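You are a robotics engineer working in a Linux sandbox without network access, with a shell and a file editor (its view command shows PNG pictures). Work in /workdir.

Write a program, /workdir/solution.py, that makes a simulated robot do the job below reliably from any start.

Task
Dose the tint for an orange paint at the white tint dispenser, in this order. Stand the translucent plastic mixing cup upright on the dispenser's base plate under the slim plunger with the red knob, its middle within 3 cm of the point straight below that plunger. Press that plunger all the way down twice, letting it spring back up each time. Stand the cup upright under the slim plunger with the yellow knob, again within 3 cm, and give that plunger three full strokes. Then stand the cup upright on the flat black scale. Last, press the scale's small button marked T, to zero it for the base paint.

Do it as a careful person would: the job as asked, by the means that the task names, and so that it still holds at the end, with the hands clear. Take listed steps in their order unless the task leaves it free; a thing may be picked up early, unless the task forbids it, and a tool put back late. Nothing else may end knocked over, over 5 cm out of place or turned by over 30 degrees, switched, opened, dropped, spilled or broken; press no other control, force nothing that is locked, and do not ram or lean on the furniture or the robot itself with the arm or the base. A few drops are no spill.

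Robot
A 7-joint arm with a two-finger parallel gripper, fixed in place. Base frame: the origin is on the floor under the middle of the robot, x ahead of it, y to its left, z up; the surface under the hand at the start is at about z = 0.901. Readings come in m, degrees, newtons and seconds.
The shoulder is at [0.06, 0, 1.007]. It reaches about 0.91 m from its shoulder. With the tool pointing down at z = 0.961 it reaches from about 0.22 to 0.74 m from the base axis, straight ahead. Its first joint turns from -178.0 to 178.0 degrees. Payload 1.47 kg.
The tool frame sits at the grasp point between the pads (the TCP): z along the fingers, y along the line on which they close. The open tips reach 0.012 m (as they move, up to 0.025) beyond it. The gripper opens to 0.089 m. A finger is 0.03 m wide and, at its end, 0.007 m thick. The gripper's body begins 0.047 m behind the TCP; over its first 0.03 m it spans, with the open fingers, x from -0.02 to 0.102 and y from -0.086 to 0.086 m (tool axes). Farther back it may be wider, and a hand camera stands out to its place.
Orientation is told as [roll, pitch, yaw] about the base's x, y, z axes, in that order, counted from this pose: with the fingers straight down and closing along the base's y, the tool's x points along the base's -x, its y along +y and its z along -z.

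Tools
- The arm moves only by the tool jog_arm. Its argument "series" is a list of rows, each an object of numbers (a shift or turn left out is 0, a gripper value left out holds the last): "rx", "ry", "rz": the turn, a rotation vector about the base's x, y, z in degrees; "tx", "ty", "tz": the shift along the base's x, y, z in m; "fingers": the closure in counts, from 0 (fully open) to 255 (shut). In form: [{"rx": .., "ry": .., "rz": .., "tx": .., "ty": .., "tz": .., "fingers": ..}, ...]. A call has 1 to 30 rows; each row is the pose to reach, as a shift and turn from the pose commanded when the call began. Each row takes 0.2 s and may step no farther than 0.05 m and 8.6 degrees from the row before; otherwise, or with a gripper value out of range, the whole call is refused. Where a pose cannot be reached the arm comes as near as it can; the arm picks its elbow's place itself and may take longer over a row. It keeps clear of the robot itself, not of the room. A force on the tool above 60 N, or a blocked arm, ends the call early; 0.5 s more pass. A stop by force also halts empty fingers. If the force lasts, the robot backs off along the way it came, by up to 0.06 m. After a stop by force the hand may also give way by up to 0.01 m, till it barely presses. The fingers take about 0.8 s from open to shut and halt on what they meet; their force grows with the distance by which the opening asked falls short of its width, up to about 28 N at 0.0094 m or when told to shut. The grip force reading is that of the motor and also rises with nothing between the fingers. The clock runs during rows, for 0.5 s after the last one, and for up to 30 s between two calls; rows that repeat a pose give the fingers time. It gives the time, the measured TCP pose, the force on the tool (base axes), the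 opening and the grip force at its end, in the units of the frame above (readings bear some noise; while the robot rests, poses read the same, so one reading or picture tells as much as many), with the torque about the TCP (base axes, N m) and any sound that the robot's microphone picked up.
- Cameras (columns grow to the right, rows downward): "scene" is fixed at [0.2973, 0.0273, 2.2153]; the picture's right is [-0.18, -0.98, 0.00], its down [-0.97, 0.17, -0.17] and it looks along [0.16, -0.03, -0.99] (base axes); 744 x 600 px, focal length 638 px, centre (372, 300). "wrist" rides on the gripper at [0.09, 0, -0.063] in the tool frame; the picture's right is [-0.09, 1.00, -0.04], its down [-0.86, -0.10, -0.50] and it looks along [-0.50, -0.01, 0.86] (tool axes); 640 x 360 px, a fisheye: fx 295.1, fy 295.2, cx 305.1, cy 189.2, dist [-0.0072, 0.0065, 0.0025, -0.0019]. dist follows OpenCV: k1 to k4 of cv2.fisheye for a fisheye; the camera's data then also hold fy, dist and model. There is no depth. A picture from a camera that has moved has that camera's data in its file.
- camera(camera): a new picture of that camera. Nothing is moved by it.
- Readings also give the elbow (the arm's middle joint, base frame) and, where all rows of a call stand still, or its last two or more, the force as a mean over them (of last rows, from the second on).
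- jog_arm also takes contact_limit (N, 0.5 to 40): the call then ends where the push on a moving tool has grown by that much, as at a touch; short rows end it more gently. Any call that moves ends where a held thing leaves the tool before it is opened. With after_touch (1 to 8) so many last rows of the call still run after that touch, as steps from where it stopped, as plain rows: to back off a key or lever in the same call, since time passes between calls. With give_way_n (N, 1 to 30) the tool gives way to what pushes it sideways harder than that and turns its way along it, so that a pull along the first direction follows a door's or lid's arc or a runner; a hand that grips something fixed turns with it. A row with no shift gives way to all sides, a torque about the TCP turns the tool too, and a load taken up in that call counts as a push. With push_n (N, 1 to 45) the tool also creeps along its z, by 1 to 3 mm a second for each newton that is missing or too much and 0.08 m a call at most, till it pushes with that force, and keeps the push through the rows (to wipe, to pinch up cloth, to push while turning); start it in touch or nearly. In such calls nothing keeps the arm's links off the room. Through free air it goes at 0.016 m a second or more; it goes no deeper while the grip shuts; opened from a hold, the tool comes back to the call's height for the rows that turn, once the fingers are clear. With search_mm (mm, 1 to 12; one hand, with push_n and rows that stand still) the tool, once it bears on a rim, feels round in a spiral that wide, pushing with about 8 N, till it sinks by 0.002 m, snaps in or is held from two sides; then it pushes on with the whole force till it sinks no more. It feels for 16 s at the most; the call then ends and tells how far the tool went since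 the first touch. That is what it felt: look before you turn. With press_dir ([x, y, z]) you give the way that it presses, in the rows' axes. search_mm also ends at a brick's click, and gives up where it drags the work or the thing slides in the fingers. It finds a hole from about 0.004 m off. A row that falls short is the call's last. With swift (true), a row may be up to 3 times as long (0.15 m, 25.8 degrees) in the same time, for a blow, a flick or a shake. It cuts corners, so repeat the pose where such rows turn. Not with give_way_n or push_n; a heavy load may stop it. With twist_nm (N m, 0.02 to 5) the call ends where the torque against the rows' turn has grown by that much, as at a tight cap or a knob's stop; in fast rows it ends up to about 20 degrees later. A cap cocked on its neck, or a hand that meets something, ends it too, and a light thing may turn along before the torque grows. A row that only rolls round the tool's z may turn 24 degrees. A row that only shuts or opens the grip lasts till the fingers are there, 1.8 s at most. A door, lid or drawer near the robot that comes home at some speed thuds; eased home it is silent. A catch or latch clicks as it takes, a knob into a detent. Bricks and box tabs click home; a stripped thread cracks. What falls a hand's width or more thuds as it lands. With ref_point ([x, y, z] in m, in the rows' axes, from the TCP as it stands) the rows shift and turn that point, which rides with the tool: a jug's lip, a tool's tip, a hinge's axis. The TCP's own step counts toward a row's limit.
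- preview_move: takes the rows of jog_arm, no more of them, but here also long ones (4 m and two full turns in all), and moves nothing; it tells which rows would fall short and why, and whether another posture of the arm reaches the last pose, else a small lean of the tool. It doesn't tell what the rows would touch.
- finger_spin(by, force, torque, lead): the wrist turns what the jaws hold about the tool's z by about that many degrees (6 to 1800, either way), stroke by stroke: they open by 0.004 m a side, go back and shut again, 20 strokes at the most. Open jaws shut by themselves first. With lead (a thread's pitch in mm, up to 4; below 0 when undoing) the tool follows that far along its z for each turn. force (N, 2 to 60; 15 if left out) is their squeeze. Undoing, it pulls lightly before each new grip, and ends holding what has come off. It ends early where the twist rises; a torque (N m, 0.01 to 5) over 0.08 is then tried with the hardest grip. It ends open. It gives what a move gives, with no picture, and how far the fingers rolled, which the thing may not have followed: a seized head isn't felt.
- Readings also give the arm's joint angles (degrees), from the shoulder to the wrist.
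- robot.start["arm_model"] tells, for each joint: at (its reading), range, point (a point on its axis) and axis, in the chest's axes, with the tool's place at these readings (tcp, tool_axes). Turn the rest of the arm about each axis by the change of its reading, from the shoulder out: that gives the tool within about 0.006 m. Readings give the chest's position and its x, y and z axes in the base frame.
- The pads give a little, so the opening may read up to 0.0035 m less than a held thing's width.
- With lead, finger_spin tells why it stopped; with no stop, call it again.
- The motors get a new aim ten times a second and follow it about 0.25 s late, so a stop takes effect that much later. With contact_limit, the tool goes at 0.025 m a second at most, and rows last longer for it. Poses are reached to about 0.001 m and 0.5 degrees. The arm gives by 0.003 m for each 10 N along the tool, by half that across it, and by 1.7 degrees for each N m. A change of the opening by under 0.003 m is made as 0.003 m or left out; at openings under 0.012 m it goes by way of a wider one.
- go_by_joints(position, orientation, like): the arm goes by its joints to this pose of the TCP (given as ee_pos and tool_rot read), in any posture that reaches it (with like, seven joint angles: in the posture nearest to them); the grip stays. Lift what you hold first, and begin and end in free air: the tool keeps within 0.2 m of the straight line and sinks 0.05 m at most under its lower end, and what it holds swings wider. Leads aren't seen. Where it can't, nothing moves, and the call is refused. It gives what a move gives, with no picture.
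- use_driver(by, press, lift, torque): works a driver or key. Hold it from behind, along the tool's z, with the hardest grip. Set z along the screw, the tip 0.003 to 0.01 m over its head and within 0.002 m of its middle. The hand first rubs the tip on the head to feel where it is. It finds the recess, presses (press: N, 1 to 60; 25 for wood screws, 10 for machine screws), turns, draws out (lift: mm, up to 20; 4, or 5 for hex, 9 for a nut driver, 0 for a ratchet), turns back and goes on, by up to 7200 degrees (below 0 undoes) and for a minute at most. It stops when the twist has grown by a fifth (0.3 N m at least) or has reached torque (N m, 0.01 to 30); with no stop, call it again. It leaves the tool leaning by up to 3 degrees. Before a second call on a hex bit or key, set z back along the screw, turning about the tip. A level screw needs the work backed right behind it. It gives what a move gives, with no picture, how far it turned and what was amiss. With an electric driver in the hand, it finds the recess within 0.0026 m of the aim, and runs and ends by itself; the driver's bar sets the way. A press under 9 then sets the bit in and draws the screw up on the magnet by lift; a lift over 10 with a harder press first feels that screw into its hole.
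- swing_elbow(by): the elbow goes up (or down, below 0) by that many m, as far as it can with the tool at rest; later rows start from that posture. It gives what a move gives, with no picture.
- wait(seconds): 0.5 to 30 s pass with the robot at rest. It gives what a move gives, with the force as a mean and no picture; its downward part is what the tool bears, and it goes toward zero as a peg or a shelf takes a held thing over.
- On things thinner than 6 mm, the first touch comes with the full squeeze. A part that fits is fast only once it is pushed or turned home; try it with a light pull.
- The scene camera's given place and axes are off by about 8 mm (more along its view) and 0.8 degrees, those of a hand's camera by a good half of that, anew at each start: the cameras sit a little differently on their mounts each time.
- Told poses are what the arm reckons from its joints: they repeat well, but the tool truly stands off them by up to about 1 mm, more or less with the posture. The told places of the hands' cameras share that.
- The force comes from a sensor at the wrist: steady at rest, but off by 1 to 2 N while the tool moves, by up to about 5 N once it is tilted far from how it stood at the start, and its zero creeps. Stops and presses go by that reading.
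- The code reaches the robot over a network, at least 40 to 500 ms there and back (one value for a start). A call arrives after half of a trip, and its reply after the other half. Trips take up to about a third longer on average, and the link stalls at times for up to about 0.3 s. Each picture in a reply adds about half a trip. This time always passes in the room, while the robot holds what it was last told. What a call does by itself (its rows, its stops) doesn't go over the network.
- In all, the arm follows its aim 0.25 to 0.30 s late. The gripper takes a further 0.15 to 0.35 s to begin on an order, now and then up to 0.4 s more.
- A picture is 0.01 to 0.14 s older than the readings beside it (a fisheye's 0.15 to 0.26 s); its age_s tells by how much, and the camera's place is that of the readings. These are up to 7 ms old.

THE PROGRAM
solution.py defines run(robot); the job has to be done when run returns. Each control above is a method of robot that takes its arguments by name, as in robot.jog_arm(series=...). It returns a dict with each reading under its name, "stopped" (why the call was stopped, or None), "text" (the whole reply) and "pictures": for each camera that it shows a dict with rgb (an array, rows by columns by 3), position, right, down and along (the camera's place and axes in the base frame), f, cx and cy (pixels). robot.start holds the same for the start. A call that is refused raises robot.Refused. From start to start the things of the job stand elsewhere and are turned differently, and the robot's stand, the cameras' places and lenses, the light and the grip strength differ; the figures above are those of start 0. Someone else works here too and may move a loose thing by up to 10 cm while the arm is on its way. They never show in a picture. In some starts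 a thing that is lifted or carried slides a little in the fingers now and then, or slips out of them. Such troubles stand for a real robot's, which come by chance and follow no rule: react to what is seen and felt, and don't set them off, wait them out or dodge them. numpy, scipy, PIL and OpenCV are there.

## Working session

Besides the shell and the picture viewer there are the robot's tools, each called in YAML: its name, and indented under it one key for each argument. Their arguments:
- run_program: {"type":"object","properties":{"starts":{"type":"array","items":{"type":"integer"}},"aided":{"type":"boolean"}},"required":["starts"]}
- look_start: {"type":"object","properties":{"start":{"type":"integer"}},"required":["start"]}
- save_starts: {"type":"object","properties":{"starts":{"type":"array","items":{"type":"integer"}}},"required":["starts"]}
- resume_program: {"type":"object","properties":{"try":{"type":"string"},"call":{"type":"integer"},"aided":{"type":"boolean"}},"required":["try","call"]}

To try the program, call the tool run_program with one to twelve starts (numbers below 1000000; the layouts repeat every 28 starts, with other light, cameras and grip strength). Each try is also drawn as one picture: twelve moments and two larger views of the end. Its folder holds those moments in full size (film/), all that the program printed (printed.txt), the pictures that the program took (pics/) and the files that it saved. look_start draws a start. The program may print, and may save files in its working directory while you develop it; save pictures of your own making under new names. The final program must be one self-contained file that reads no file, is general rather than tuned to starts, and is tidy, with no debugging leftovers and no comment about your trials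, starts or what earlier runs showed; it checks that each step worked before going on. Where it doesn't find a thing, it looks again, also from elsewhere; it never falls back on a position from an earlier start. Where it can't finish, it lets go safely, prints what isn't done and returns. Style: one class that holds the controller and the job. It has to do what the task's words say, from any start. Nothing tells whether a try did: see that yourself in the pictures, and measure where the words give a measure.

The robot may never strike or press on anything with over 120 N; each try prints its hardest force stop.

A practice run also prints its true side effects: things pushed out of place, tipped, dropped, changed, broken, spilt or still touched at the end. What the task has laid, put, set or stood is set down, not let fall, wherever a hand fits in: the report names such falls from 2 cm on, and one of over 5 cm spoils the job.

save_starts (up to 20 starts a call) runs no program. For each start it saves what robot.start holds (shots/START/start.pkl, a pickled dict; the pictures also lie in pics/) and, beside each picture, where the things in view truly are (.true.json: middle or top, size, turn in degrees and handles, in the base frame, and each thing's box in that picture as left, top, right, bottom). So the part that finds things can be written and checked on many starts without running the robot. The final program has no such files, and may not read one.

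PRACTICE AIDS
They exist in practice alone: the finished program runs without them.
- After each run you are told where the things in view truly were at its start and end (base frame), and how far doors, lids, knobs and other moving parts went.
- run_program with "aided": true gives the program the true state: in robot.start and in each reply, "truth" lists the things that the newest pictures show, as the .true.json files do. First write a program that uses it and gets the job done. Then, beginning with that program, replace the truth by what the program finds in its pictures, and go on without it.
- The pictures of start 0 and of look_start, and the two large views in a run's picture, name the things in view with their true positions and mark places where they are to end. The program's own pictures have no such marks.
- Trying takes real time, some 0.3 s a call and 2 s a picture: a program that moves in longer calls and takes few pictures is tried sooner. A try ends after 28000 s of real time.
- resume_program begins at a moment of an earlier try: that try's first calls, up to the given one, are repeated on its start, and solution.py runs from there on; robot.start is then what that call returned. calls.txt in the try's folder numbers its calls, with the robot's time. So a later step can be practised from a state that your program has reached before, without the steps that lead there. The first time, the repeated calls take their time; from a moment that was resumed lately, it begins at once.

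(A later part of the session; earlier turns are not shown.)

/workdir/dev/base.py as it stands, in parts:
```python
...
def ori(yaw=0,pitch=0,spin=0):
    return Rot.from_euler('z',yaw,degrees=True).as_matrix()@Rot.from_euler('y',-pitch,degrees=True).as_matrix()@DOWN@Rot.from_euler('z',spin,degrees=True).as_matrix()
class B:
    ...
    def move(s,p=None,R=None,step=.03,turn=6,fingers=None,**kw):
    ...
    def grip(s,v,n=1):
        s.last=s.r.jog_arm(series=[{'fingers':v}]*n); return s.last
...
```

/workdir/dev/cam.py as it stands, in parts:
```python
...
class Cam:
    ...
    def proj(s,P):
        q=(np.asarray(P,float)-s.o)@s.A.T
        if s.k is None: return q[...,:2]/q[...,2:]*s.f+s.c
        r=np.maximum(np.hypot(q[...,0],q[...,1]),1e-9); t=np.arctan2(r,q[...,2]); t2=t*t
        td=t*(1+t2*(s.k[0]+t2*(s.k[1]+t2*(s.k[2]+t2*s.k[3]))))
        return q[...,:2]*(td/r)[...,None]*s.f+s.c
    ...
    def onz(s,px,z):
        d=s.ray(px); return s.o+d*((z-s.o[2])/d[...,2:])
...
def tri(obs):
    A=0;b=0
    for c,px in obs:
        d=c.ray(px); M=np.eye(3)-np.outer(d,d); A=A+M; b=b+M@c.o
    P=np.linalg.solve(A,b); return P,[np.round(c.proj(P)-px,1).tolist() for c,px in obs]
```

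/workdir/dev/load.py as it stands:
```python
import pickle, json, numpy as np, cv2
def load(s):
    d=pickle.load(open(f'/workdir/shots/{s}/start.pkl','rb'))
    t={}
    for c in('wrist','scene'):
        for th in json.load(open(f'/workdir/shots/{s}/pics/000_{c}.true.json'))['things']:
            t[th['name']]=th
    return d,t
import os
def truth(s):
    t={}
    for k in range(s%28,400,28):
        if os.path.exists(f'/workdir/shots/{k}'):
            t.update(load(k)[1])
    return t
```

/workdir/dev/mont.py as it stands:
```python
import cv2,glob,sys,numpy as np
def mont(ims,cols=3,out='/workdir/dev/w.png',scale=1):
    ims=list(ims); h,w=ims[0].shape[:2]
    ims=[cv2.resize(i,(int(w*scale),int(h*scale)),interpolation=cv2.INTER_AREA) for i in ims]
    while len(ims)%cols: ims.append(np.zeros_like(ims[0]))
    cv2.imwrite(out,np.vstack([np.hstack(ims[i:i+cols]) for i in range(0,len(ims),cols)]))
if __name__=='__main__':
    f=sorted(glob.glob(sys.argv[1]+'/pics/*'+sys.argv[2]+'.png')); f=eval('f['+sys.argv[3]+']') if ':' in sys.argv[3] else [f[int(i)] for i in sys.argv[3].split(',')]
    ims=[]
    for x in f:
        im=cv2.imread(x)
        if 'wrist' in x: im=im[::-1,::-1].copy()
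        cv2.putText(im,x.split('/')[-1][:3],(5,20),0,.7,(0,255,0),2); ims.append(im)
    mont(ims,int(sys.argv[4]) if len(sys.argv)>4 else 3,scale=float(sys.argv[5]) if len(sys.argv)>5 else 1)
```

```bash
cd /workdir; grep -E "^(press|\[|over|in |carry)" runs/005_start0/printed.txt | cut -c1-190 | sed 's/M \[[^]]*\]//'; ls runs/005_start0/pics/*wrist.png | wc -l; python3 dev/mont.py runs/005_start0 wrist 7,13,15,17,18,21
```

```text
over 2.9 [0.319, -0.0354, 1.1157] [7.5, -44.8, -45.0] F [0.1, -0.2, 0.5]  gap 0.04 0.0 q [54.0, -75.9, -9.4, 153.1, -54.5, 94.6, -95.6] el [-0.0931, -0.2249, 1.128] None
in 9.0 [0.4125, -0.0996, 1.0027] [7.3, -44.7, -44.7] F [0.0, -0.1, 0.2]  gap 0.04 0.1 q [51.1, -74.0, -43.2, 162.0, -85.5, 76.4, -92.8] el [-0.082, -0.2332, 1.1242] None
carry 15.1 [0.6119, 0.0244, 1.0288] [7.3, -44.7, -28.4] F [0.0, 0.0, 0.1]  gap 0.0099 27.9 q [95.1, -44.7, -71.7, 127.2, -90.0, 59.7, -92.3] el [0.1268, -0.189, 1.2271] N
press 28.6 [0.6221, 0.0693, 1.2923] [1.2, -46.4, -19.1] F [3.2, -2.0, 24.2]  gap 0.0 21.8 q [101.7, -23.4, -64.1, 87.3, -58.1, 73.5, -125.3] el [0.1262, -0.084, 1.2851] N
[0.016]
press 32.6 [0.6226, 0.0691, 1.2923] [1.2, -46.4, -19.1] F [3.3, -1.8, 24.4]  gap 0.0 22.2 q [101.8, -23.3, -64.4, 87.2, -58.0, 73.4, -125.4] el [0.1261, -0.083, 1.285] N
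[0.016]
over 38.4 [0.5061, 0.0594, 1.127] [6.8, -44.9, -28.3] F [-0.1, -0.6, 0.3]  gap 0.04 0.2 q [80.9, -49.0, -40.9, 132.5, -73.5, 75.5, -96.1] el [0.063, -0.198, 1.2288] None
in 44.4 [0.6129, 0.0235, 1.0147] [6.7, -44.8, -28.2] F [-0.3, -0.4, 0.3]  gap 0.04 0.0 q [94.0, -39.7, -74.2, 127.9, -89.1, 54.5, -90.6] el [0.1229, -0.1719, 1.242] None
carry 49.5 [0.596, -0.093, 1.0287] [7.1, -45.0, -35.3] F [0.0, -0.3, 0.1]  gap 0.0099 28.1 q [78.7, -47.0, -70.0, 129.9, -90.5, 56.1, -97.3] el [0.069, -0.2079, 1.2199] N
press 62.2 [0.6125, -0.0497, 1.2924] [0.8, -46.1, -31.0] F [0.0, -1.7, 23.5]  gap 0.0 22.2 q [82.7, -22.3, -59.1, 89.3, -55.6, 72.7, -126.0] el [0.0941, -0.0909, 1.288]
[0.016]
press 66.2 [0.6125, -0.0503, 1.2922] [0.8, -46.1, -31.0] F [0.2, -1.6, 23.6]  gap 0.0 21.9 q [82.6, -22.3, -59.1, 89.3, -55.5, 72.6, -126.1] el [0.094, -0.0909, 1.2878] 
[0.016]
press 70.1 [0.6131, -0.0499, 1.2923] [0.9, -46.3, -31.1] F [2.8, -1.9, 23.9]  gap 0.0 22.0 q [82.4, -22.3, -58.9, 89.5, -55.6, 72.4, -126.0] el [0.0929, -0.0911, 1.288]
[0.016]
over 75.7 [0.4968, -0.0347, 1.1269] [7.0, -44.6, -40.6] F [0.2, -0.5, 0.1]  gap 0.04 0.0 q [64.9, -49.1, -38.0, 134.2, -71.2, 74.4, -96.6] el [0.0071, -0.1899, 1.23] None
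in 81.8 [0.5946, -0.0931, 1.0149] [7.0, -44.8, -40.7] F [0.1, 0.1, 0.3]  gap 0.04 0.1 q [77.0, -37.1, -71.4, 130.1, -87.2, 51.6, -90.3] el [0.0719, -0.171, 1.2509] None
carry 88.5 [0.474, 0.1787, 1.0347] [6.9, -44.9, 3.6] F [-0.3, -0.4, 0.3]  gap 0.0099 28.1 q [82.4, -48.6, -49.0, 147.2, -79.4, 45.9, -106.1] el [0.0731, -0.1999, 1.2273] 
22
```

View /workdir/dev/w.png

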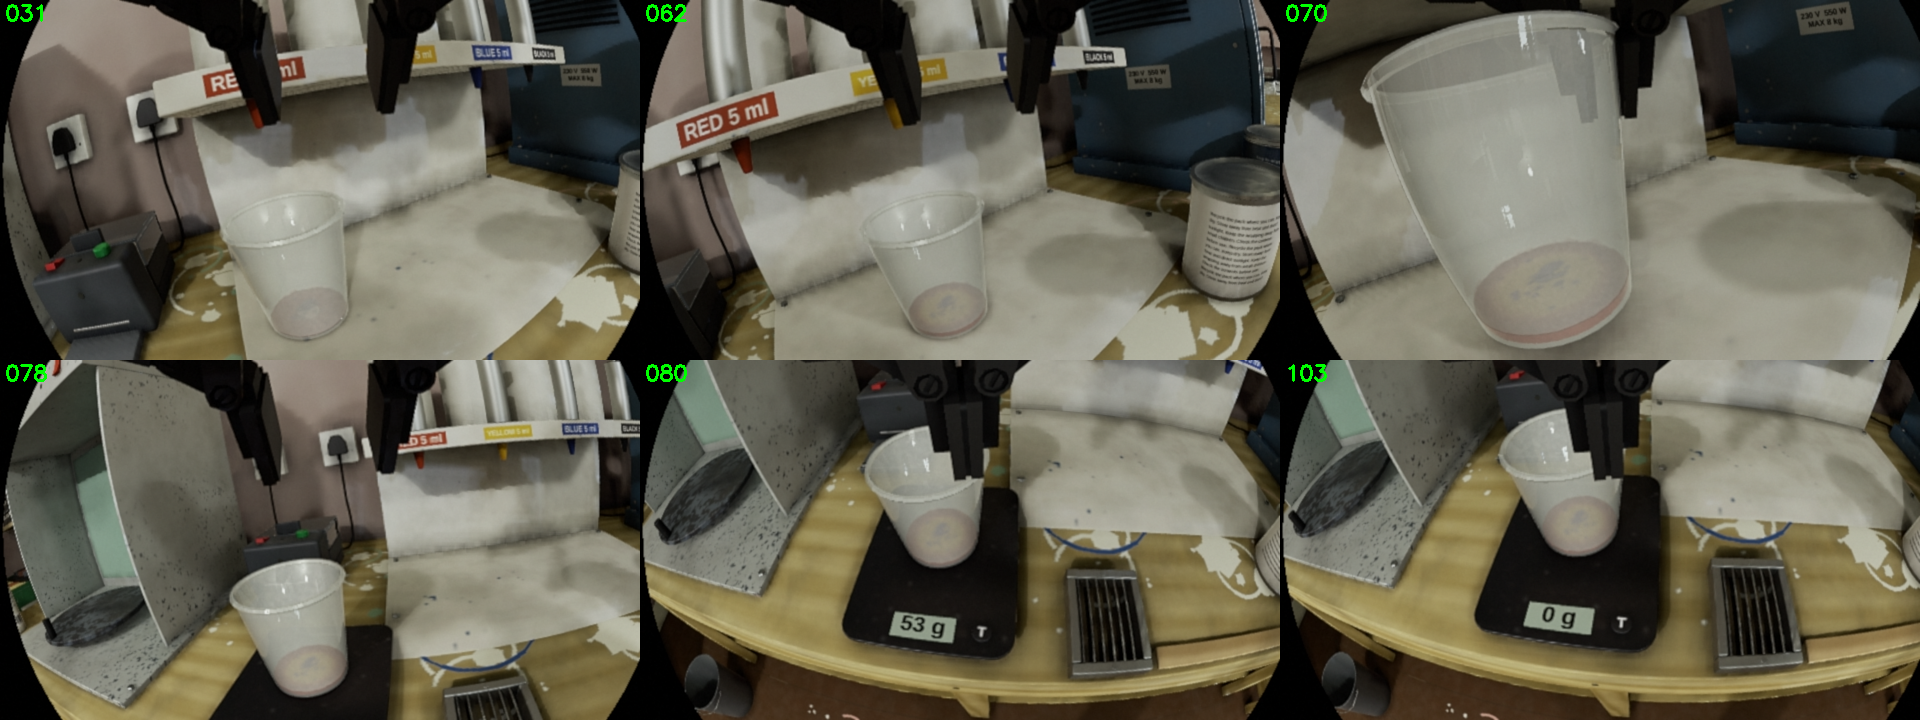

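```bash
cd /workdir/dev; python3 -c "
from cam import *; from load import *
from scipy.optimize import least_squares
from scipy.spatial.transform import Rotation as Rot
def frame(s):
    t=truth(s); R=np.array(t['red tint plunger']['centre']); B=np.array(t.get('black tint plunger',t['yellow tint plunger'])['centre'])
    v=(R-B); v/=np.linalg.norm(v); u=np.array([v[1],-v[0],0]); return R-[0,0,.37],np.array([u,v,[0,0,1]])
C=[]
for s in range(6):
    c=Cam(load(s)[0]['pictures']['scene']); o,M=frame(s); c.o=M@(c.o-o); c.A=c.A@M.T; C.append(c)
def T(n,pts):
    obs=[(C[int(x//744)+3*int(y//600)],np.array([x%744,y%600])) for x,y in pts]
    P,e=tri(obs); print(n,P.round(3),e)
T('booth base FR',[(158,403),(948,218),(1700,567),(950,826),(1700,1128)])
T('booth wall FB',[(143,342),(997,170),(192,943),(1003,772),(1686,1086)])
T('booth top FR',[(37,329),(113,914),(1514,506),(1541,1098)])
T('booth top back R',[(14,70),(110,697)])
T('shaker FL bottom',[(637,321),(1980,218),(634,912),(2076,878)])
T('shaker top FL',[(2083,160),(2196,722)])
T('table edge',[(0,445)]*1+[(0,445)]) if 0 else None
print(C[0].onz(np.array([[0,445],[300,420],[300,323],[540,308],[186,285],[238,282]]),0).round(3))
T('pole base',[(872,578),(836,1141),(1995,580)])
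"
cd ..; cat dev/base.py > solution.py; cat >> solution.py <<'E'
def run(robot):
    b=B(robot)
    T={t['name']:t for t in robot.start['truth']}
    z0=T['mixing cup']['foot_top_z'][0]
    red=np.array(T['red tint plunger']['handles'][0]); yel=np.array(T['yellow tint plunger']['handles'][0])
    v=red-yel; face=np.degrees(np.arctan2(-v[0],v[1])); u=np.array([np.cos(np.radians(face)),np.sin(np.radians(face)),0])
    def pinch(c,z,head,pitch=45):
        a=np.array([np.cos(np.radians(head)),np.sin(np.radians(head)),0]); l=np.array([-a[1],a[0],0])
        R=Rot.from_rotvec(a*5,degrees=True).as_matrix()@ori(head,pitch)
        return np.r_[c[:2],z+.11-.008]-.046*l,R
    for pitch,psi,f in[(45,-30,226),(50,-30,226),(50,-45,226),(50,-45,140),(50,-20,140)]:
        p,R=pinch(red,z0+.026,face+psi,pitch)
        b.move(p-.1*R[:,2],R,fingers=f); b.move(p-.02*u)
        b.move(p+.06*u,step=.004,contact_limit=3); print(pitch,psi,f,(b.p-p)@u,b.last['stopped'],b.last['force']); b.move(p-.03*u)
    b.move([.36,.1,1.2],ori(-30,40))
    for r in (.26,.3,.34,.38):
      for off in (30,45,60,75):
        p,R=pinch(np.array([.06+r,0]),z0,-off,50); rv=Rot.from_matrix(R@b.R.T).as_rotvec(degrees=True)
        rows=[dict(zip(('tx','ty','tz','rx','ry','rz'),map(float,np.r_[q-b.p,rv]))) for q in (p-.12*R[:,2],p)]
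        print(r,off,robot.preview_move(series=rows)['text'][:170])
E
```

```text
booth base FR [-0.256  0.342  0.116] [[-7.9, -12.7], [-1.9, -14.7], [-9.0, -24.2], [0.4, -20.8], [57.0, 31.7]]
booth wall FB [-0.149  0.342  0.145] [[-0.6, -10.9], [0.8, -11.9], [1.0, -7.7], [0.3, -13.0], [32.4, 20.4]]
booth top FR [-0.142  0.418  0.457] [[-31.8, -24.4], [-32.1, -9.4], [7.9, 0.4], [75.5, -0.3]]
booth top back R [0.055 0.28  0.679] [[2.8, 8.5], [-2.2, -7.6]]
shaker FL bottom [-0.213 -0.473  0.226] [[-36.4, -5.0], [36.1, 17.1], [-5.2, -6.3], [-2.3, -28.6]]
shaker top FL [-0.342 -0.207  0.856] [[-1.6, -1.7], [1.6, 1.5]]
[[-0.329  0.687  0.   ]
 [-0.339  0.082  0.   ]
 [-0.142  0.066  0.   ]
 [-0.159 -0.434  0.   ]
 [-0.038  0.298  0.   ]
 [-0.042  0.189  0.   ]]
pole base [-0.646 -0.03   0.18 ] [[-17.5, -31.5], [24.3, 18.4], [11.1, 3.8]]
```

run_program:
  starts: [0]
  aided: true

```text
start 0: the program ran to its end; ended at 39 s after 37 calls; force stops 0; side effects: none; picture: runs/006_start0/film.png
truly, at the start (base frame, m): mixing cup middle [0.442, -0.064, 0.957], turned 91.0 degrees; tint dispenser stand top [0.626, -0.114, 0.913], turned -94.0 degrees; red tint plunger middle [0.63, 0.067, 1.271], slid to -0.0 (shut 0.0, open 0.016); yellow tint plunger middle [0.62, -0.053, 1.271], slid to -0.0 (shut 0.0, open 0.016); paint scale pan top [0.468, 0.224, 0.919], turned -95.0 degrees; paint scale tare button middle [0.36, 0.179, 0.92], slid to -0.0 (shut 0.0, open 0.002); air vent cover middle [0.368, 0.057, 0.911], turned 176.0 degrees; blue tint plunger middle [0.611, -0.173, 1.271], slid to -0.0 (shut 0.0, open 0.016); paddle stick middle [0.314, -0.124, 0.904], turned -94.0 degrees; paint tin lid middle [0.407, -0.272, 1.011], turned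 -46.0 degrees; paint scale middle [0.45, 0.226, 0.91], turned -95.0 degrees; white base tin middle [0.407, -0.272, 0.955], turned -46.0 degrees; black tint plunger middle [0.602, -0.292, 1.271], slid to -0.0 (shut 0.0, open 0.016)
truly, at the end (base frame, m): mixing cup middle [0.442, -0.064, 0.957], turned 91.0 degrees; tint dispenser stand top [0.626, -0.114, 0.913], turned -94.0 degrees; red tint plunger middle [0.63, 0.067, 1.271], slid to -0.0 (shut 0.0, open 0.016); yellow tint plunger middle [0.62, -0.053, 1.271], slid to -0.0 (shut 0.0, open 0.016); paint scale pan top [0.468, 0.224, 0.919], turned -95.0 degrees; paint scale tare button middle [0.36, 0.179, 0.92], slid to -0.0 (shut 0.0, open 0.002); air vent cover middle [0.368, 0.057, 0.911], turned 176.0 degrees; paint scale middle [0.45, 0.226, 0.91], turned -95.0 degrees; paddle stick middle [0.314, -0.124, 0.904], turned -94.0 degrees; blue tint plunger middle [0.611, -0.173, 1.271], slid to -0.0 (shut 0.0, open 0.016); paint tin lid middle [0.407, -0.272, 1.011], turned -46.0 degrees; label printer print button middle [0.726, 0.27, 1.007], slid to -0.0 (shut 0.0, open 0.004)
truly, parts that move: red tint plunger slides from 0 (shut) to 16 (open) mm: -0 at the start, -0 to -0 on the way, -0 at the end; yellow tint plunger slides from 0 (shut) to 16 (open) mm: -0 at the start, -0 to -0 on the way, -0 at the end; paint scale tare button slides from 0 (shut) to 2 (open) mm: -0 at the start, -0 to -0 on the way, -0 at the end; blue tint plunger slides from 0 (shut) to 16 (open) mm: -0 at the start, -0 to -0 on the way, -0 at the end; black tint plunger slides from 0 (shut) to 16 (open) mm: -0 at the start, -0 to -0 on the way, -0 at the end; label printer print button slides from 0 (shut) to 4 (open)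 mm: -0 at the start, -0 to -0 on the way, -0 at the end; label printer power switch turns from -12 (shut) to 12 (open) degrees: -12 at the start, -12 to -12 on the way, -12 at the end; label printer lid turns from 0 (shut) to 100 (open) degrees: -0 at the start, -0 to -0 on the way, -0 at the end
45 -30 226 0.006133463041705358 stopped in row 9: the force on the tool changed by as much as was asked; the commanded pose now lies on the row's line, as far along as the tool got [-2.6, -0.5, 0.7]
50 -30 226 0.012295437646852857 stopped in row 11: the force on the tool changed by as much as was asked; the commanded pose now lies on the row's line, as far along as the tool got [-0.2, -0.3, 0.3]
50 -45 226 0.016831316242224316 stopped in row 12: the force on the tool changed by as much as was asked; the commanded pose now lies on the row's line, as far along as the tool got [0.3, -0.2, 0.2]
50 -45 140 0.016191866047350463 stopped in row 12: the force on the tool changed by as much as was asked; the commanded pose now lies on the row's line, as far along as the tool got [0.0, 0.0, 0.3]
50 -20 140 0.008848456313105784 stopped in row 9: the force on the tool changed by as much as was asked; the commanded pose now lies on the row's line, as far along as the tool got [-0.1, -0.5, 0.2]
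0.26 30 every row is in reach
0.26 45 every row is in reach
0.26 60 every row is in reach
0.26 75 every row is in reach
0.3 30 every row is in reach
0.3 45 every row is in reach
0.3 60 every row is in reach
0.3 75 every row is in reach
0.34 30 every row is in reach
0.34 45 every row is in reach
0.34 60 every row is in reach
0.34 75 every row is in reach
0.38 30 every row is in reach
0.38 45 every row is in reach
0.38 60 every row is in reach
0.38 75 every row is in reach
```

```bash
cd /workdir/dev; cat >> load.py <<'E'
def frame(s):
    t=truth(s); R=np.array(t['red tint plunger']['centre']); B=np.array(t.get('black tint plunger',t['yellow tint plunger'])['centre'])
    v=(R-B); v/=np.linalg.norm(v); u=np.array([v[1],-v[0],0]); return R-[0,0,.3695],np.array([u,v,[0,0,1]])
E
python3 -c "
from cam import *; from load import *; from mont import mont
ims=[]
for s in (0,1,3,5,7,8,12,15,16,18,20,26):
    c=Cam(load(s)[0]['pictures']['scene']); o,M=frame(s)
    U,V=np.meshgrid(np.arange(.25,-.45,-.003),np.arange(.7,-.75,-.003),indexing='ij')
    px=c.proj(o+np.stack([U,V,0*U],-1)@M).astype(np.float32)
    im=cv2.remap(c.rgb,px,None,cv2.INTER_LINEAR)[:,:,::-1].copy()
    for v in np.arange(-.6,.61,.2):
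        for u in np.arange(-.4,.21,.2): cv2.circle(im,(int((.7-v)/.003),int((.25-u)/.003)),2,(0,255,0) if abs(u)+abs(v)>.01 else (255,0,255),-1)
    cv2.putText(im,str(s),(5,20),0,.7,(0,255,0),2); ims.append(im)
mont(ims,4)"
```

```text
(no output)
```

View /workdir/dev/w.png

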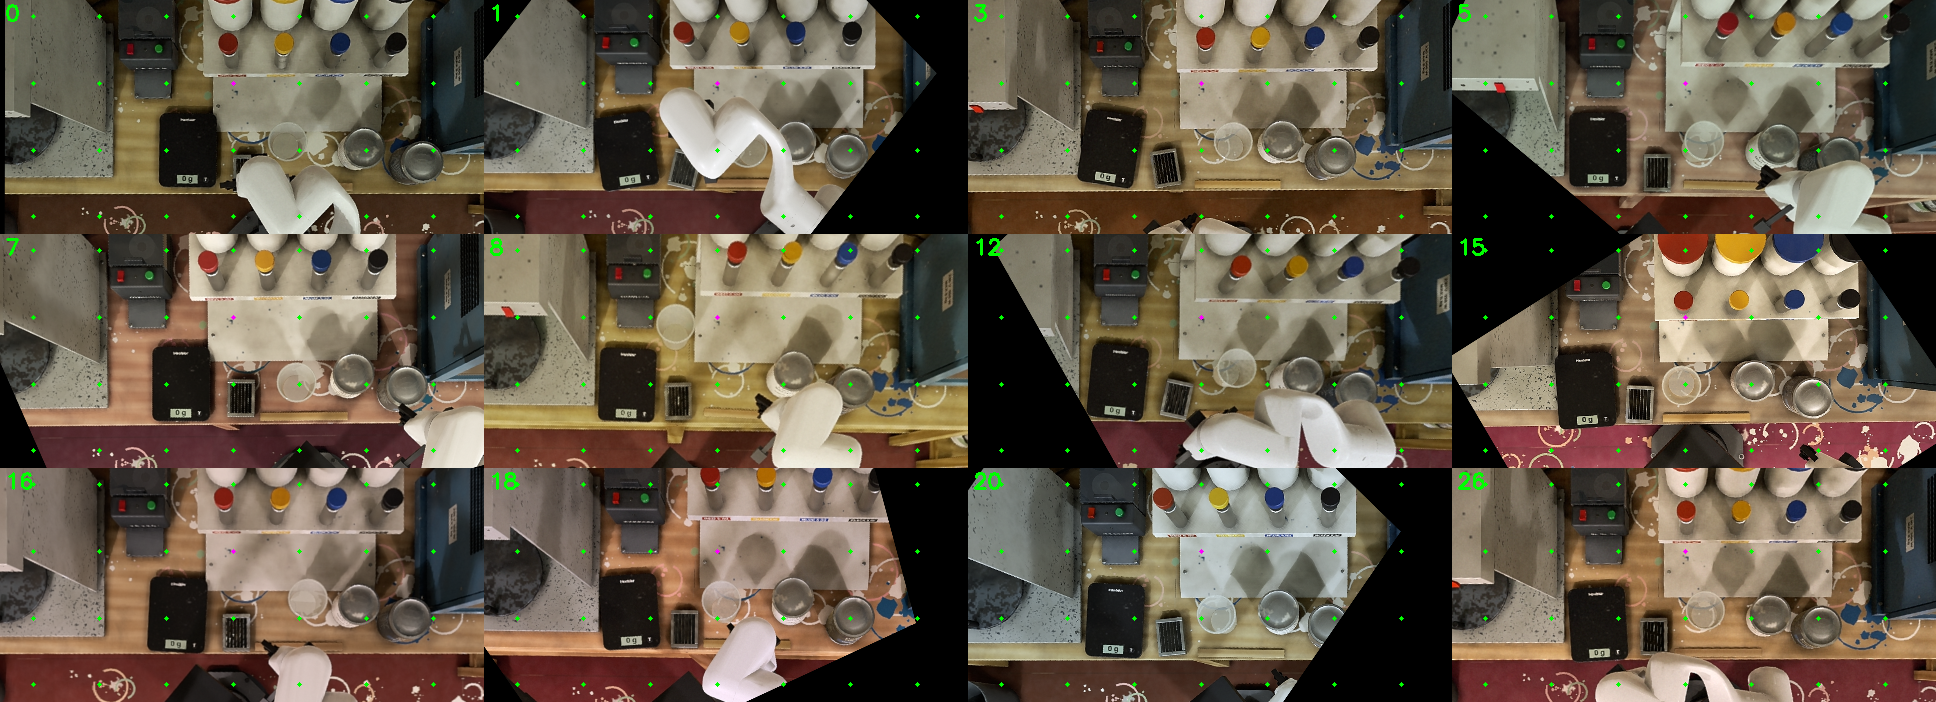

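```bash
cd /workdir; cat > dev/collect.py <<'E'
import json
Z=np.array([0,0,1.])
def hv(d): return np.array([np.cos(np.radians(d)),np.sin(np.radians(d)),0])
def run(robot):
    b=B(robot); LOG=[]
    T={t['name']:t for t in robot.start['truth']}
    w=robot.start['pictures']['wrist']; mount=b.R.T@(w['position']-b.p)
    def snap(tag,cam='wrist'):
        r=robot.camera(camera=cam); seen=None
        for t in r['truth']:
            T[t['name']]=t
            if t['name']=='mixing cup': seen=t
        p=dict(r['pictures'][cam]); p['rgb']=cv2.imencode('.png',p['rgb'])[1]
        LOG.append(dict(tag=tag,cam=cam,pic=p,truth=dict(T),seen=seen is not None,pos=r['ee_pos'],rot=r['tool_rot'],gap=r['finger_gap']))
        rel=None if seen is None else np.round(b.R.T@(np.array(seen['centre'])-r['ee_pos']),3).tolist()
        print(tag,r['time_s'],'CUP',seen and (seen['centre'],seen['tilt']),rel if 'held' in tag else '','gap',r['finger_gap'],'q',np.round(r['joint angles']).astype(int).tolist(),'err %.3f'%np.linalg.norm(b.p-r['ee_pos']))
        return np.array(T['mixing cup']['centre'])
    mv=b.move
    def move(*a,**k):
        r=mv(*a,**k)
        if r['stopped'] and 'as much as was asked' not in r['stopped']: print('STOP',r['stopped'])
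        for key in r:
            if key not in known: print('KEY',key,r[key])
        return r
    known=set(robot.start)|{"joints allow a turn about the tool's z of",'mean force'}
    b.move=move
    z0=T['red tint plunger']['centre'][2]-.3695
    red=np.array(T['red tint plunger']['handles'][0]); yel=np.array(T['yellow tint plunger']['handles'][0])
    v=red-yel; face=np.degrees(np.arctan2(-v[0],v[1])); U=hv(face); V=hv(face+90)
    at=lambda u,v,h:np.r_[red[:2],z0]+u*U+v*V+h*Z
    bear=lambda p:np.degrees(np.arctan2(p[1],p[0]-.06))
    def pinch(c,z,head,pitch=50):
        R=Rot.from_rotvec(hv(head)*5,degrees=True).as_matrix()@ori(head,pitch)
        return np.r_[c[:2],z+.11-.009]-.044*hv(head+90)+.002*hv(head),R
    def heading(c): return float(np.clip(face-48,bear(c)-68,bear(c)-30))
    def look(tag,P,D,pitch,off,fingers=None):
        h=bear(P)-off; R=ori(h,pitch); a=np.radians(pitch+24)
        b.move(P-D*(np.sin(a)*hv(h)-np.cos(a)*Z)-R@mount,R,fingers=fingers); return snap(tag)
    def carry(goal,zg,hg,tag):
        cup=np.array(T['mixing cup']['centre']); z=T['mixing cup']['foot_top_z'][0]
        for back in(.15,.075,.075):
            p,R=pinch(cup,z,heading(cup))
            b.move(p-back*R[:,2],R,fingers=130); old=cup; cup=snap('pre'); z=T['mixing cup']['foot_top_z'][0]
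            if back<.1 and np.linalg.norm(old-cup)<.003: break
        r=b.move(p,contact_limit=4)
        if r['stopped']: print('TOUCHED going in')
        b.grip(255); snap('held0')
        b.move(p+(max(zg-z,0)+.013)*Z,step=.01); snap('held1')
        p2,R2=pinch(goal,zg,hg)
        b.move((b.p+p2+.013*Z)/2,step=.02); snap('held2')
        b.move(p2+.009*Z,R2,step=.02); snap('held3')
        if tag=='scale': snap('heldscene','scene')
        b.move(p2-.01*Z,step=.003,contact_limit=3); print('down',(b.p-p2).round(4))
        b.grip(130)
        b.move(p2-.075*R2[:,2],step=.02); snap('out')
        b.move(p2-.15*R2[:,2],step=.02); snap('out')
    def place(goal,zg,hg,tag):
        for i in range(3):
            carry(goal,zg,hg,tag); c=T['mixing cup']
            if c['tilt']>20: raise StopIteration
            if np.linalg.norm((np.array(c['centre'])-goal)[:2])<.015: return
    tip=lambda R:R@np.array([.015,0,.025])
    def press(k,n,name):
        R3=ori(bear(k)-25,45)
        b.move(k+.04*Z-.13*U,ori(bear(k)-25,20),fingers=255); snap('cupcheck')
        b.move(k+.04*Z-tip(R3)-.05*U,R3); snap('hover')
        b.move(k+.012*Z-tip(R3)); snap('above')
        for i in range(n):
            b.move(k-.018*Z-tip(R3),step=.006); out=[]
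            for j in range(10):
                l=b.last; now=[t['now'] for t in l['truth'] if t['name']==name][0]; out.append((round(1000*(l['ee_pos'][2]-(k-tip(R3))[2]),1),l['force'][2],now))
                if len(out)>1 and out[-2][0]-out[-1][0]<.6: break
                b.move(b.p-.004*Z)
            print('press',out)
            if i==0: snap('pressed')
            b.move(k+.012*Z-tip(R3),step=.01)
        b.move(k+.03*Z-tip(R3)-.12*U)
    try:
        snap('start'); snap('start','scene')
        mid=(red+yel)/2
        b.move(at(-.26,-.1,.36),ori(bear(at(-.26,-.1,0))-25,15))
        look('knob',mid,.28,45,15); look('knob',mid,.22,45,60); snap('knob','scene'); look('knob',mid,.22,28,30); look('knob',mid,.22,58,30)
        look('strip',at(-.2,.15,.06),.36,8,30); snap('strip','scene'); look('strip',at(-.2,-.02,.06),.36,8,20); look('strip',at(-.2,-.18,.06),.36,8,20); snap('strip','scene')
        for off in(25,65):
            look('near',np.array(T['mixing cup']['centre']),.25,20,off)
        place(red-.005*U,z0+.012,heading(red),'red')
        press(red,2,'red tint plunger')
        place(yel-.005*U,z0+.012,heading(yel),'yellow')
        press(yel,3,'yellow tint plunger')
        pan=np.array(T['paint scale pan']['top'])
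        look('scale',pan-.04*U,.3,10,20); look('scale',pan-.04*U,.3,10,55)
        pan=np.array(T['paint scale pan']['top'])
        place(pan,pan[2],bear(pan)-35,'scale')
        t=np.array(T['paint scale tare button']['handles'][0])
        look('tare',t+.03*U,.27,15,20,255); look('tare',t+.02*U,.25,10,55)
        R=ori(bear(t)-30,12)
        b.move(t+.15*Z-tip(R),R)
        b.move(t+.05*Z-tip(R),R); snap('tare')
        b.move(t+.008*Z-tip(R),R)
        b.move(t-.01*Z-tip(R),step=.002,contact_limit=2); out=[]
        for j in range(6):
            l=b.last; out.append((round(1000*(l['ee_pos'][2]-(t-tip(R))[2]),1),l['force'][2],[x['now'] for x in l['truth'] if 'tare' in x['name']]))
            if l['force'][2]>12: break
            b.move(b.p-.0015*Z)
        print('tare',out)
        b.move(t+.05*Z-tip(R),R); snap('tared')
        b.move(t+.15*Z-tip(R),R); snap('tared')
    except StopIteration: print('TIPPED')
    finally: pickle.dump(LOG,open('log.pkl','wb'))
    print('\n'*3000)
E
cat dev/base.py dev/collect.py > solution.py
```

```text
(no output)
```

run_program:
  starts: [3,7,8,16]
  aided: true

```text
start 3: the program crashed; ended at 0 s after 1 calls; force stops 0; side effects: none; picture: runs/007_start3/film.png
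truly, at the start (base frame, m): mixing cup middle [0.395, -0.312, 0.959], turned 138.0 degrees; tint dispenser stand top [0.468, -0.522, 0.916], turned -135.0 degrees; red tint plunger middle [0.588, -0.387, 1.274], slid to -0.0 (shut 0.0, open 0.016); yellow tint plunger middle [0.503, -0.473, 1.274], slid to -0.0 (shut 0.0, open 0.016); paint scale pan top [0.656, -0.065, 0.922], turned -144.0 degrees; paint scale tare button middle [0.55, -0.013, 0.923], slid to -0.0 (shut 0.0, open 0.002); air vent cover middle [0.486, -0.127, 0.914], turned 144.0 degrees; paddle stick middle [0.299, -0.247, 0.907], turned -135.0 degrees; paint scale middle [0.645, -0.05, 0.913], turned -144.0 degrees
truly, at the end (base frame, m): mixing cup middle [0.395, -0.312, 0.959], turned 138.0 degrees; tint dispenser stand top [0.468, -0.522, 0.916], turned -135.0 degrees; red tint plunger middle [0.588, -0.387, 1.274], slid to -0.0 (shut 0.0, open 0.016); yellow tint plunger middle [0.503, -0.473, 1.274], slid to -0.0 (shut 0.0, open 0.016); paint scale pan top [0.656, -0.065, 0.922], turned -144.0 degrees; paint scale tare button middle [0.55, -0.013, 0.923], slid to -0.0 (shut 0.0, open 0.002); air vent cover middle [0.486, -0.127, 0.914], turned 144.0 degrees; paddle stick middle [0.299, -0.247, 0.907], turned -135.0 degrees; paint scale middle [0.645, -0.05, 0.913], turned -144.0 degrees
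truly, parts that move: red tint plunger slides from 0 (shut) to 16 (open) mm: -0 at the start, -0 to -0 on the way, -0 at the end; yellow tint plunger slides from 0 (shut) to 16 (open) mm: -0 at the start, -0 to -0 on the way, -0 at the end; paint scale tare button slides from 0 (shut) to 2 (open) mm: -0 at the start, -0 to -0 on the way, -0 at the end
Traceback (most recent call last):
  File "solution.py", line 114, in run
    snap('start'); snap('start','scene')
    ~~~~^^^^^^^^^
  File "solution.py", line 49, in snap
    LOG.append(dict(tag=tag,cam=cam,pic=p,truth=dict(T),seen=seen is not None,pos=r['ee_pos'],rot=r['tool_rot'],gap=r['finger_gap']))
                                                                                  ~^^^^^^^^^^
KeyError: 'ee_pos'

start 7: the program crashed; ended at 1 s after 1 calls; force stops 0; side effects: none; picture: runs/007_start7/film.png
truly, at the start (base frame, m): mixing cup middle [0.247, 0.346, 0.953], turned -114.0 degrees; tint dispenser stand top [0.404, 0.509, 0.91], turned -46.0 degrees; red tint plunger middle [0.272, 0.632, 1.267], slid to -0.0 (shut 0.0, open 0.016); yellow tint plunger middle [0.355, 0.545, 1.267], slid to -0.0 (shut 0.0, open 0.016); paint scale pan top [0.035, 0.611, 0.916], turned -47.0 degrees; paint scale tare button middle [-0.004, 0.5, 0.917], slid to -0.0 (shut 0.0, open 0.002); eggshell paint tin middle [0.441, 0.122, 0.962], turned -11.0 degrees; paint tin lid middle [0.371, 0.25, 1.008], turned -75.0 degrees; white base tin middle [0.371, 0.25, 0.951], turned -75.0 degrees; paint shaker door middle [0.67, -0.07, 1.143], turned to 0.0 degrees (shut 0.0, open 105.0); black tint plunger middle [0.521, 0.372, 1.267], slid to -0.0 (shut 0.0, open 0.016); paddle stick middle [0.202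, 0.271, 0.9], turned -46.0 degrees; blue tint plunger middle [0.438, 0.459, 1.267], slid to -0.0 (shut 0.0, open 0.016)
truly, at the end (base frame, m): mixing cup middle [0.247, 0.346, 0.953], turned -114.0 degrees; tint dispenser stand top [0.404, 0.509, 0.91], turned -46.0 degrees; red tint plunger middle [0.272, 0.632, 1.267], slid to -0.0 (shut 0.0, open 0.016); yellow tint plunger middle [0.355, 0.545, 1.267], slid to -0.0 (shut 0.0, open 0.016); paint scale pan top [0.035, 0.611, 0.916], turned -47.0 degrees; paint scale tare button middle [-0.004, 0.5, 0.917], slid to -0.0 (shut 0.0, open 0.002); eggshell paint tin middle [0.441, 0.122, 0.962], turned -11.0 degrees; paint tin lid middle [0.371, 0.25, 1.008], turned -75.0 degrees; white base tin middle [0.371, 0.25, 0.951], turned -75.0 degrees; paint shaker door middle [0.67, -0.07, 1.143], turned to 0.0 degrees (shut 0.0, open 105.0); black tint plunger middle [0.521, 0.372, 1.267], slid to -0.0 (shut 0.0, open 0.016); paddle stick middle [0.202, 0.271, 0.9], turned -46.0 degrees; blue tint plunger middle [0.438, 0.459, 1.267], slid to -0.0 (shut 0.0, open 0.016)
truly, parts that move: red tint plunger slides from 0 (shut) to 16 (open) mm: -0 at the start, -0 to -0 on the way, -0 at the end; yellow tint plunger slides from 0 (shut) to 16 (open) mm: -0 at the start, -0 to -0 on the way, -0 at the end; paint scale tare button slides from 0 (shut) to 2 (open) mm: -0 at the start, -0 to -0 on the way, -0 at the end; paint shaker door turns from 0 (shut) to 105 (open) degrees: 0 at the start, 0 to 0 on the way, 0 at the end; black tint plunger slides from 0 (shut) to 16 (open) mm: -0 at the start, -0 to -0 on the way, -0 at the end; blue tint plunger slides from 0 (shut) to 16 (open) mm: -0 at the start, -0 to -0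 on the way, -0 at the end
Traceback (most recent call last):
  File "solution.py", line 114, in run
    snap('start'); snap('start','scene')
    ~~~~^^^^^^^^^
  File "solution.py", line 49, in snap
    LOG.append(dict(tag=tag,cam=cam,pic=p,truth=dict(T),seen=seen is not None,pos=r['ee_pos'],rot=r['tool_rot'],gap=r['finger_gap']))
                                                                                  ~^^^^^^^^^^
KeyError: 'ee_pos'

start 8: the program crashed; ended at 0 s after 1 calls; force stops 0; side effects: none; picture: runs/007_start8/film.png
truly, at the start (base frame, m): mixing cup middle [0.411, 0.414, 0.946], turned -69.0 degrees; tint dispenser stand top [0.665, 0.226, 0.903], turned -49.0 degrees; red tint plunger middle [0.54, 0.355, 1.261], slid to -0.0 (shut 0.0, open 0.016); yellow tint plunger middle [0.619, 0.264, 1.261], slid to -0.0 (shut 0.0, open 0.016); paint scale pan top [0.218, 0.435, 0.909], turned -51.0 degrees; paint scale tare button middle [0.172, 0.327, 0.91], slid to -0.0 (shut 0.0, open 0.002); paint tin lid middle [0.53, 0.08, 1.002], turned -53.0 degrees; paddle stick middle [0.378, 0.098, 0.894], turned -52.0 degrees; white base tin middle [0.531, 0.081, 0.945], turned -53.0 degrees; blue tint plunger middle [0.697, 0.174, 1.261], slid to -0.0 (shut 0.0, open 0.016); eggshell paint tin middle [0.601, -0.073, 0.955], turned -65.0 degrees; air vent cover middle [0.269, 0.277, 0.901], turned -137.0 degrees
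truly, at the end (base frame, m): mixing cup middle [0.411, 0.414, 0.946], turned -69.0 degrees; tint dispenser stand top [0.665, 0.226, 0.903], turned -49.0 degrees; red tint plunger middle [0.54, 0.355, 1.261], slid to -0.0 (shut 0.0, open 0.016); yellow tint plunger middle [0.619, 0.264, 1.261], slid to -0.0 (shut 0.0, open 0.016); paint scale pan top [0.218, 0.435, 0.909], turned -51.0 degrees; paint scale tare button middle [0.172, 0.327, 0.91], slid to -0.0 (shut 0.0, open 0.002); paint tin lid middle [0.53, 0.08, 1.002], turned -53.0 degrees; paddle stick middle [0.378, 0.098, 0.894], turned -52.0 degrees; white base tin middle [0.531, 0.081, 0.945], turned -53.0 degrees; blue tint plunger middle [0.697, 0.174, 1.261], slid to -0.0 (shut 0.0, open 0.016); eggshell paint tin middle [0.601, -0.073, 0.955], turned -65.0 degrees; air vent cover middle [0.269, 0.277, 0.901], turned -137.0 degrees
truly, parts that move: red tint plunger slides from 0 (shut) to 16 (open) mm: -0 at the start, -0 to -0 on the way, -0 at the end; yellow tint plunger slides from 0 (shut) to 16 (open) mm: -0 at the start, -0 to -0 on the way, -0 at the end; paint scale tare button slides from 0 (shut) to 2 (open) mm: -0 at the start, -0 to -0 on the way, -0 at the end; blue tint plunger slides from 0 (shut) to 16 (open) mm: -0 at the start, -0 to -0 on the way, -0 at the end
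Traceback (most recent call last):
  File "solution.py", line 114, in run
    snap('start'); snap('start','scene')
    ~~~~^^^^^^^^^
  File "solution.py", line 49, in snap
    LOG.append(dict(tag=tag,cam=cam,pic=p,truth=dict(T),seen=seen is not None,pos=r['ee_pos'],rot=r['tool_rot'],gap=r['finger_gap']))
                                                                                  ~^^^^^^^^^^
KeyError: 'ee_pos'

start 16: the program crashed; ended at 1 s after 1 calls; force stops 0; side effects: none; picture: runs/007_start16/film.png
truly, at the start (base frame, m): mixing cup middle [0.515, 0.073, 0.95], turned -166.0 degrees; tint dispenser stand top [0.632, 0.218, 0.907], turned -50.0 degrees; red tint plunger middle [0.509, 0.35, 1.264], slid to -0.0 (shut 0.0, open 0.016); yellow tint plunger middle [0.586, 0.258, 1.264], slid to -0.0 (shut 0.0, open 0.016); paint scale pan top [0.265, 0.345, 0.913], turned -53.0 degrees; paint scale tare button middle [0.215, 0.239, 0.914], slid to -0.0 (shut 0.0, open 0.002); paddle stick middle [0.41, 0.001, 0.897], turned -50.0 degrees; paint tin lid middle [0.592, -0.044, 1.005], turned -73.0 degrees; air vent cover middle [0.322, 0.169, 0.905], turned -140.0 degrees; blue tint plunger middle [0.663, 0.166, 1.264], slid to -0.0 (shut 0.0, open 0.016); white base tin middle [0.592, -0.044, 0.948], turned -73.0 degrees; black tint plunger middle [0.74, 0.073, 1.264], slid to -0.0 (shut 0.0, open 0.016)
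truly, at the end (base frame, m): mixing cup middle [0.515, 0.073, 0.95], turned -166.0 degrees; tint dispenser stand top [0.632, 0.218, 0.907], turned -50.0 degrees; red tint plunger middle [0.509, 0.35, 1.264], slid to -0.0 (shut 0.0, open 0.016); yellow tint plunger middle [0.586, 0.258, 1.264], slid to -0.0 (shut 0.0, open 0.016); paint scale pan top [0.265, 0.345, 0.913], turned -53.0 degrees; paint scale tare button middle [0.215, 0.239, 0.914], slid to -0.0 (shut 0.0, open 0.002); paddle stick middle [0.41, 0.001, 0.897], turned -50.0 degrees; paint tin lid middle [0.592, -0.044, 1.005], turned -73.0 degrees; air vent cover middle [0.322, 0.169, 0.905], turned -140.0 degrees; blue tint plunger middle [0.663, 0.166, 1.264], slid to -0.0 (shut 0.0, open 0.016); white base tin middle [0.592, -0.044, 0.948], turned -73.0 degrees; black tint plunger middle [0.74, 0.073, 1.264], slid to -0.0 (shut 0.0, open 0.016)
truly, parts that move: red tint plunger slides from 0 (shut) to 16 (open) mm: -0 at the start, -0 to -0 on the way, -0 at the end; yellow tint plunger slides from 0 (shut) to 16 (open) mm: -0 at the start, -0 to -0 on the way, -0 at the end; paint scale tare button slides from 0 (shut) to 2 (open) mm: -0 at the start, -0 to -0 on the way, -0 at the end; blue tint plunger slides from 0 (shut) to 16 (open) mm: -0 at the start, -0 to -0 on the way, -0 at the end; black tint plunger slides from 0 (shut) to 16 (open) mm: -0 at the start, -0 to -0 on the way, -0 at the end
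Traceback (most recent call last):
  File "solution.py", line 114, in run
    snap('start'); snap('start','scene')
    ~~~~^^^^^^^^^
  File "solution.py", line 49, in snap
    LOG.append(dict(tag=tag,cam=cam,pic=p,truth=dict(T),seen=seen is not None,pos=r['ee_pos'],rot=r['tool_rot'],gap=r['finger_gap']))
                                                                                  ~^^^^^^^^^^
KeyError: 'ee_pos'
```

```bash
cd /workdir; sed -i "s/r=robot.camera(camera=cam); seen=None/r={**b.last,**robot.camera(camera=cam)}; seen=None/" dev/collect.py; cat dev/base.py dev/collect.py > solution.py
```

```text
(no output)
```

run_program:
  starts: [7]
  aided: true

```text
start 7: the program ran to its end; ended at 61 s after 43 calls; force stops 0; side effects: mixing cup tipped; picture: runs/008_start7/film.png
truly, at the start (base frame, m): mixing cup middle [0.247, 0.346, 0.953], turned -114.0 degrees; tint dispenser stand top [0.404, 0.509, 0.91], turned -46.0 degrees; red tint plunger middle [0.272, 0.632, 1.267], slid to -0.0 (shut 0.0, open 0.016); yellow tint plunger middle [0.355, 0.545, 1.267], slid to -0.0 (shut 0.0, open 0.016); paint scale pan top [0.035, 0.611, 0.916], turned -47.0 degrees; paint scale tare button middle [-0.004, 0.5, 0.917], slid to -0.0 (shut 0.0, open 0.002); eggshell paint tin middle [0.441, 0.122, 0.962], turned -11.0 degrees; paint tin lid middle [0.371, 0.25, 1.008], turned -75.0 degrees; white base tin middle [0.371, 0.25, 0.951], turned -75.0 degrees; paint shaker door middle [0.67, -0.07, 1.143], turned to 0.0 degrees (shut 0.0, open 105.0); black tint plunger middle [0.521, 0.372, 1.267], slid to -0.0 (shut 0.0, open 0.016); paddle stick middle [0.202, 0.271, 0.9], turned -46.0 degrees; blue tint plunger middle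 [0.438, 0.459, 1.267], slid to -0.0 (shut 0.0, open 0.016)
truly, at the end (base frame, m): mixing cup middle [0.292, 0.619, 0.956], turned -83.0 degrees; tint dispenser stand top [0.404, 0.509, 0.91], turned -46.0 degrees; red tint plunger middle [0.272, 0.632, 1.267], slid to -0.0 (shut 0.0, open 0.016); yellow tint plunger middle [0.355, 0.545, 1.267], slid to -0.0 (shut 0.0, open 0.016); air vent cover middle [0.113, 0.442, 0.908], turned -138.0 degrees; paint scale middle [0.022, 0.599, 0.907], turned -47.0 degrees; label printer print button middle [0.184, 0.838, 1.004], slid to -0.0 (shut 0.0, open 0.004); blue tint plunger middle [0.438, 0.459, 1.267], slid to -0.0 (shut 0.0, open 0.016); label printer power switch middle [0.129, 0.896, 1.001], turned to -12.0 degrees (shut -12.0, open 12.0); paddle stick middle [0.202, 0.271, 0.9], turned -46.0 degrees; label printer lid middle [0.224, 0.932, 0.99], turned to -0.0 degrees (shut 0.0, open 100.0); paint tin lid middle [0.371, 0.25, 1.008], turned -75.0 degrees; white base tin middle [0.371, 0.25, 0.951], turned -75.0 degrees; black tint plunger middle [0.521, 0.372, 1.267], slid to -0.0 (shut 0.0, open 0.016); label printer plug middle [0.377, 0.955, 1.152], turned -46.0 degrees
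truly, parts that move: red tint plunger slides from 0 (shut) to 16 (open) mm: -0 at the start, -0 to -0 on the way, -0 at the end; yellow tint plunger slides from 0 (shut) to 16 (open) mm: -0 at the start, -0 to -0 on the way, -0 at the end; paint scale tare button slides from 0 (shut) to 2 (open) mm: -0 at the start, -0 to -0 on the way, -0 at the end; paint shaker door turns from 0 (shut) to 105 (open) degrees: 0 at the start, 0 to 0 on the way, 0 at the end; black tint plunger slides from 0 (shut) to 16 (open) mm: -0 at the start, -0 to -0 on the way, -0 at the end; blue tint plunger slides from 0 (shut) to 16 (open) mm: -0 at the start, -0 to -0 on the way, -0 at the end; label printer print button slides from 0 (shut) to 4 (open) mm: -0 at the start, -0 to -0 on the way, -0 at the end; label printer power switch turns from -12 (shut) to 12 (open) degrees: -12 at the start, -12 to -12 on the way, -12 at the end
```

```bash
cd /workdir; grep -v '^$' runs/008_start7/printed.txt
```

```text
start 0.0 CUP ([0.247, 0.346, 0.953], 0)  gap 0.0888 q [62, -38, -26, 99, -17, 114, -146] err 0.000
start 0.0 CUP ([0.247, 0.346, 0.953], 0)  gap 0.0888 q [62, -38, -26, 99, -17, 114, -146] err 0.000
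knob 6.9 CUP ([0.247, 0.346, 0.953], 0)  gap 0.0888 q [77, -8, 2, 72, -20, 76, -154] err 0.000
KEY out of reach, approached as far as the arm can row 5 (row 5: the arm is stretched; short by 0.004 m and 2.0 degrees)
knob 9.5 CUP ([0.247, 0.346, 0.953], 0)  gap 0.0888 q [90, 29, 6, 20, -46, 105, -134] err 0.045
knob 9.5 CUP ([0.247, 0.346, 0.953], 0)  gap 0.0888 q [90, 29, 6, 20, -46, 105, -134] err 0.045
KEY out of reach, approached as far as the arm can row 3 (row 3: the arm is stretched; short by 0.01 m and 6.0 degrees)
knob 12.3 CUP ([0.247, 0.346, 0.953], 0)  gap 0.0888 q [81, 26, 11, 21, -37, 103, -144] err 0.043
knob 15.1 CUP ([0.247, 0.346, 0.953], 0)  gap 0.0888 q [63, -21, 22, 105, -53, 53, -111] err 0.043
strip 18.7 CUP ([0.247, 0.346, 0.953], 0)  gap 0.0888 q [78, -3, 29, 87, -12, 82, -134] err 0.044
strip 18.7 CUP ([0.247, 0.346, 0.953], 0)  gap 0.0888 q [78, -3, 29, 87, -12, 82, -134] err 0.044
strip 21.9 CUP ([0.247, 0.346, 0.953], 0)  gap 0.0888 q [77, -31, 12, 112, -3, 81, -150] err 0.043
strip 24.4 CUP ([0.247, 0.346, 0.953], 0)  gap 0.0888 q [70, -44, 5, 120, -7, 87, -147] err 0.043
strip 24.4 CUP ([0.247, 0.346, 0.953], 0)  gap 0.0888 q [70, -44, 5, 120, -7, 87, -147] err 0.043
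near 27.2 CUP ([0.247, 0.346, 0.953], 0)  gap 0.0888 q [69, -58, 10, 149, -12, 64, -136] err 0.043
near 30.0 CUP ([0.247, 0.346, 0.953], 0)  gap 0.0888 q [48, -38, 35, 130, -11, 78, -96] err 0.043
KEY out of reach, approached as far as the arm can row 5 (row 5: the arm would meet the robot's body; short by 0.012 m and 5.0 degrees)
pre 34.2 CUP ([0.247, 0.346, 0.953], 0)  gap 0.0436 q [156, -34, -29, 132, -53, 116, -43] err 0.019
pre 36.2 CUP ([0.247, 0.346, 0.953], 0)  gap 0.0436 q [147, -39, -32, 142, -60, 107, -45] err 0.019
KEY stopped in row 2 the force on the tool changed by as much as was asked; the commanded pose now lies on the row's line, as far along as the tool got
TOUCHED going in
held0 41.9 CUP ([0.263, 0.356, 0.953], 0) [0.022, 0.067, 0.082] gap 0.0 q [146, -42, -37, 147, -65, 104, -45] err 0.001
held1 44.4 CUP ([0.265, 0.358, 0.953], 0) [0.049, 0.052, 0.057] gap 0.0 q [142, -42, -40, 145, -71, 101, -50] err 0.001
held2 48.2 CUP ([0.268, 0.502, 0.954], 84) [0.055, 0.055, 0.048] gap 0.0 q [148, -3, -60, 121, -58, 74, -59] err 0.002
held3 51.2 CUP ([0.279, 0.605, 0.954], 85) [0.049, 0.015, 0.05] gap 0.0 q [125, 26, -50, 98, -36, 53, -81] err 0.003
KEY stopped in row 2 the force on the tool changed by as much as was asked; the commanded pose now lies on the row's line, as far along as the tool got
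down [0.001  0.0002 0.0126]
out 57.7 CUP ([0.292, 0.619, 0.956], 84)  gap 0.0432 q [131, 22, -48, 96, -38, 63, -79] err 0.001
out 60.0 CUP ([0.292, 0.619, 0.956], 84)  gap 0.0432 q [138, 20, -49, 90, -37, 74, -80] err 0.001
TIPPED
```

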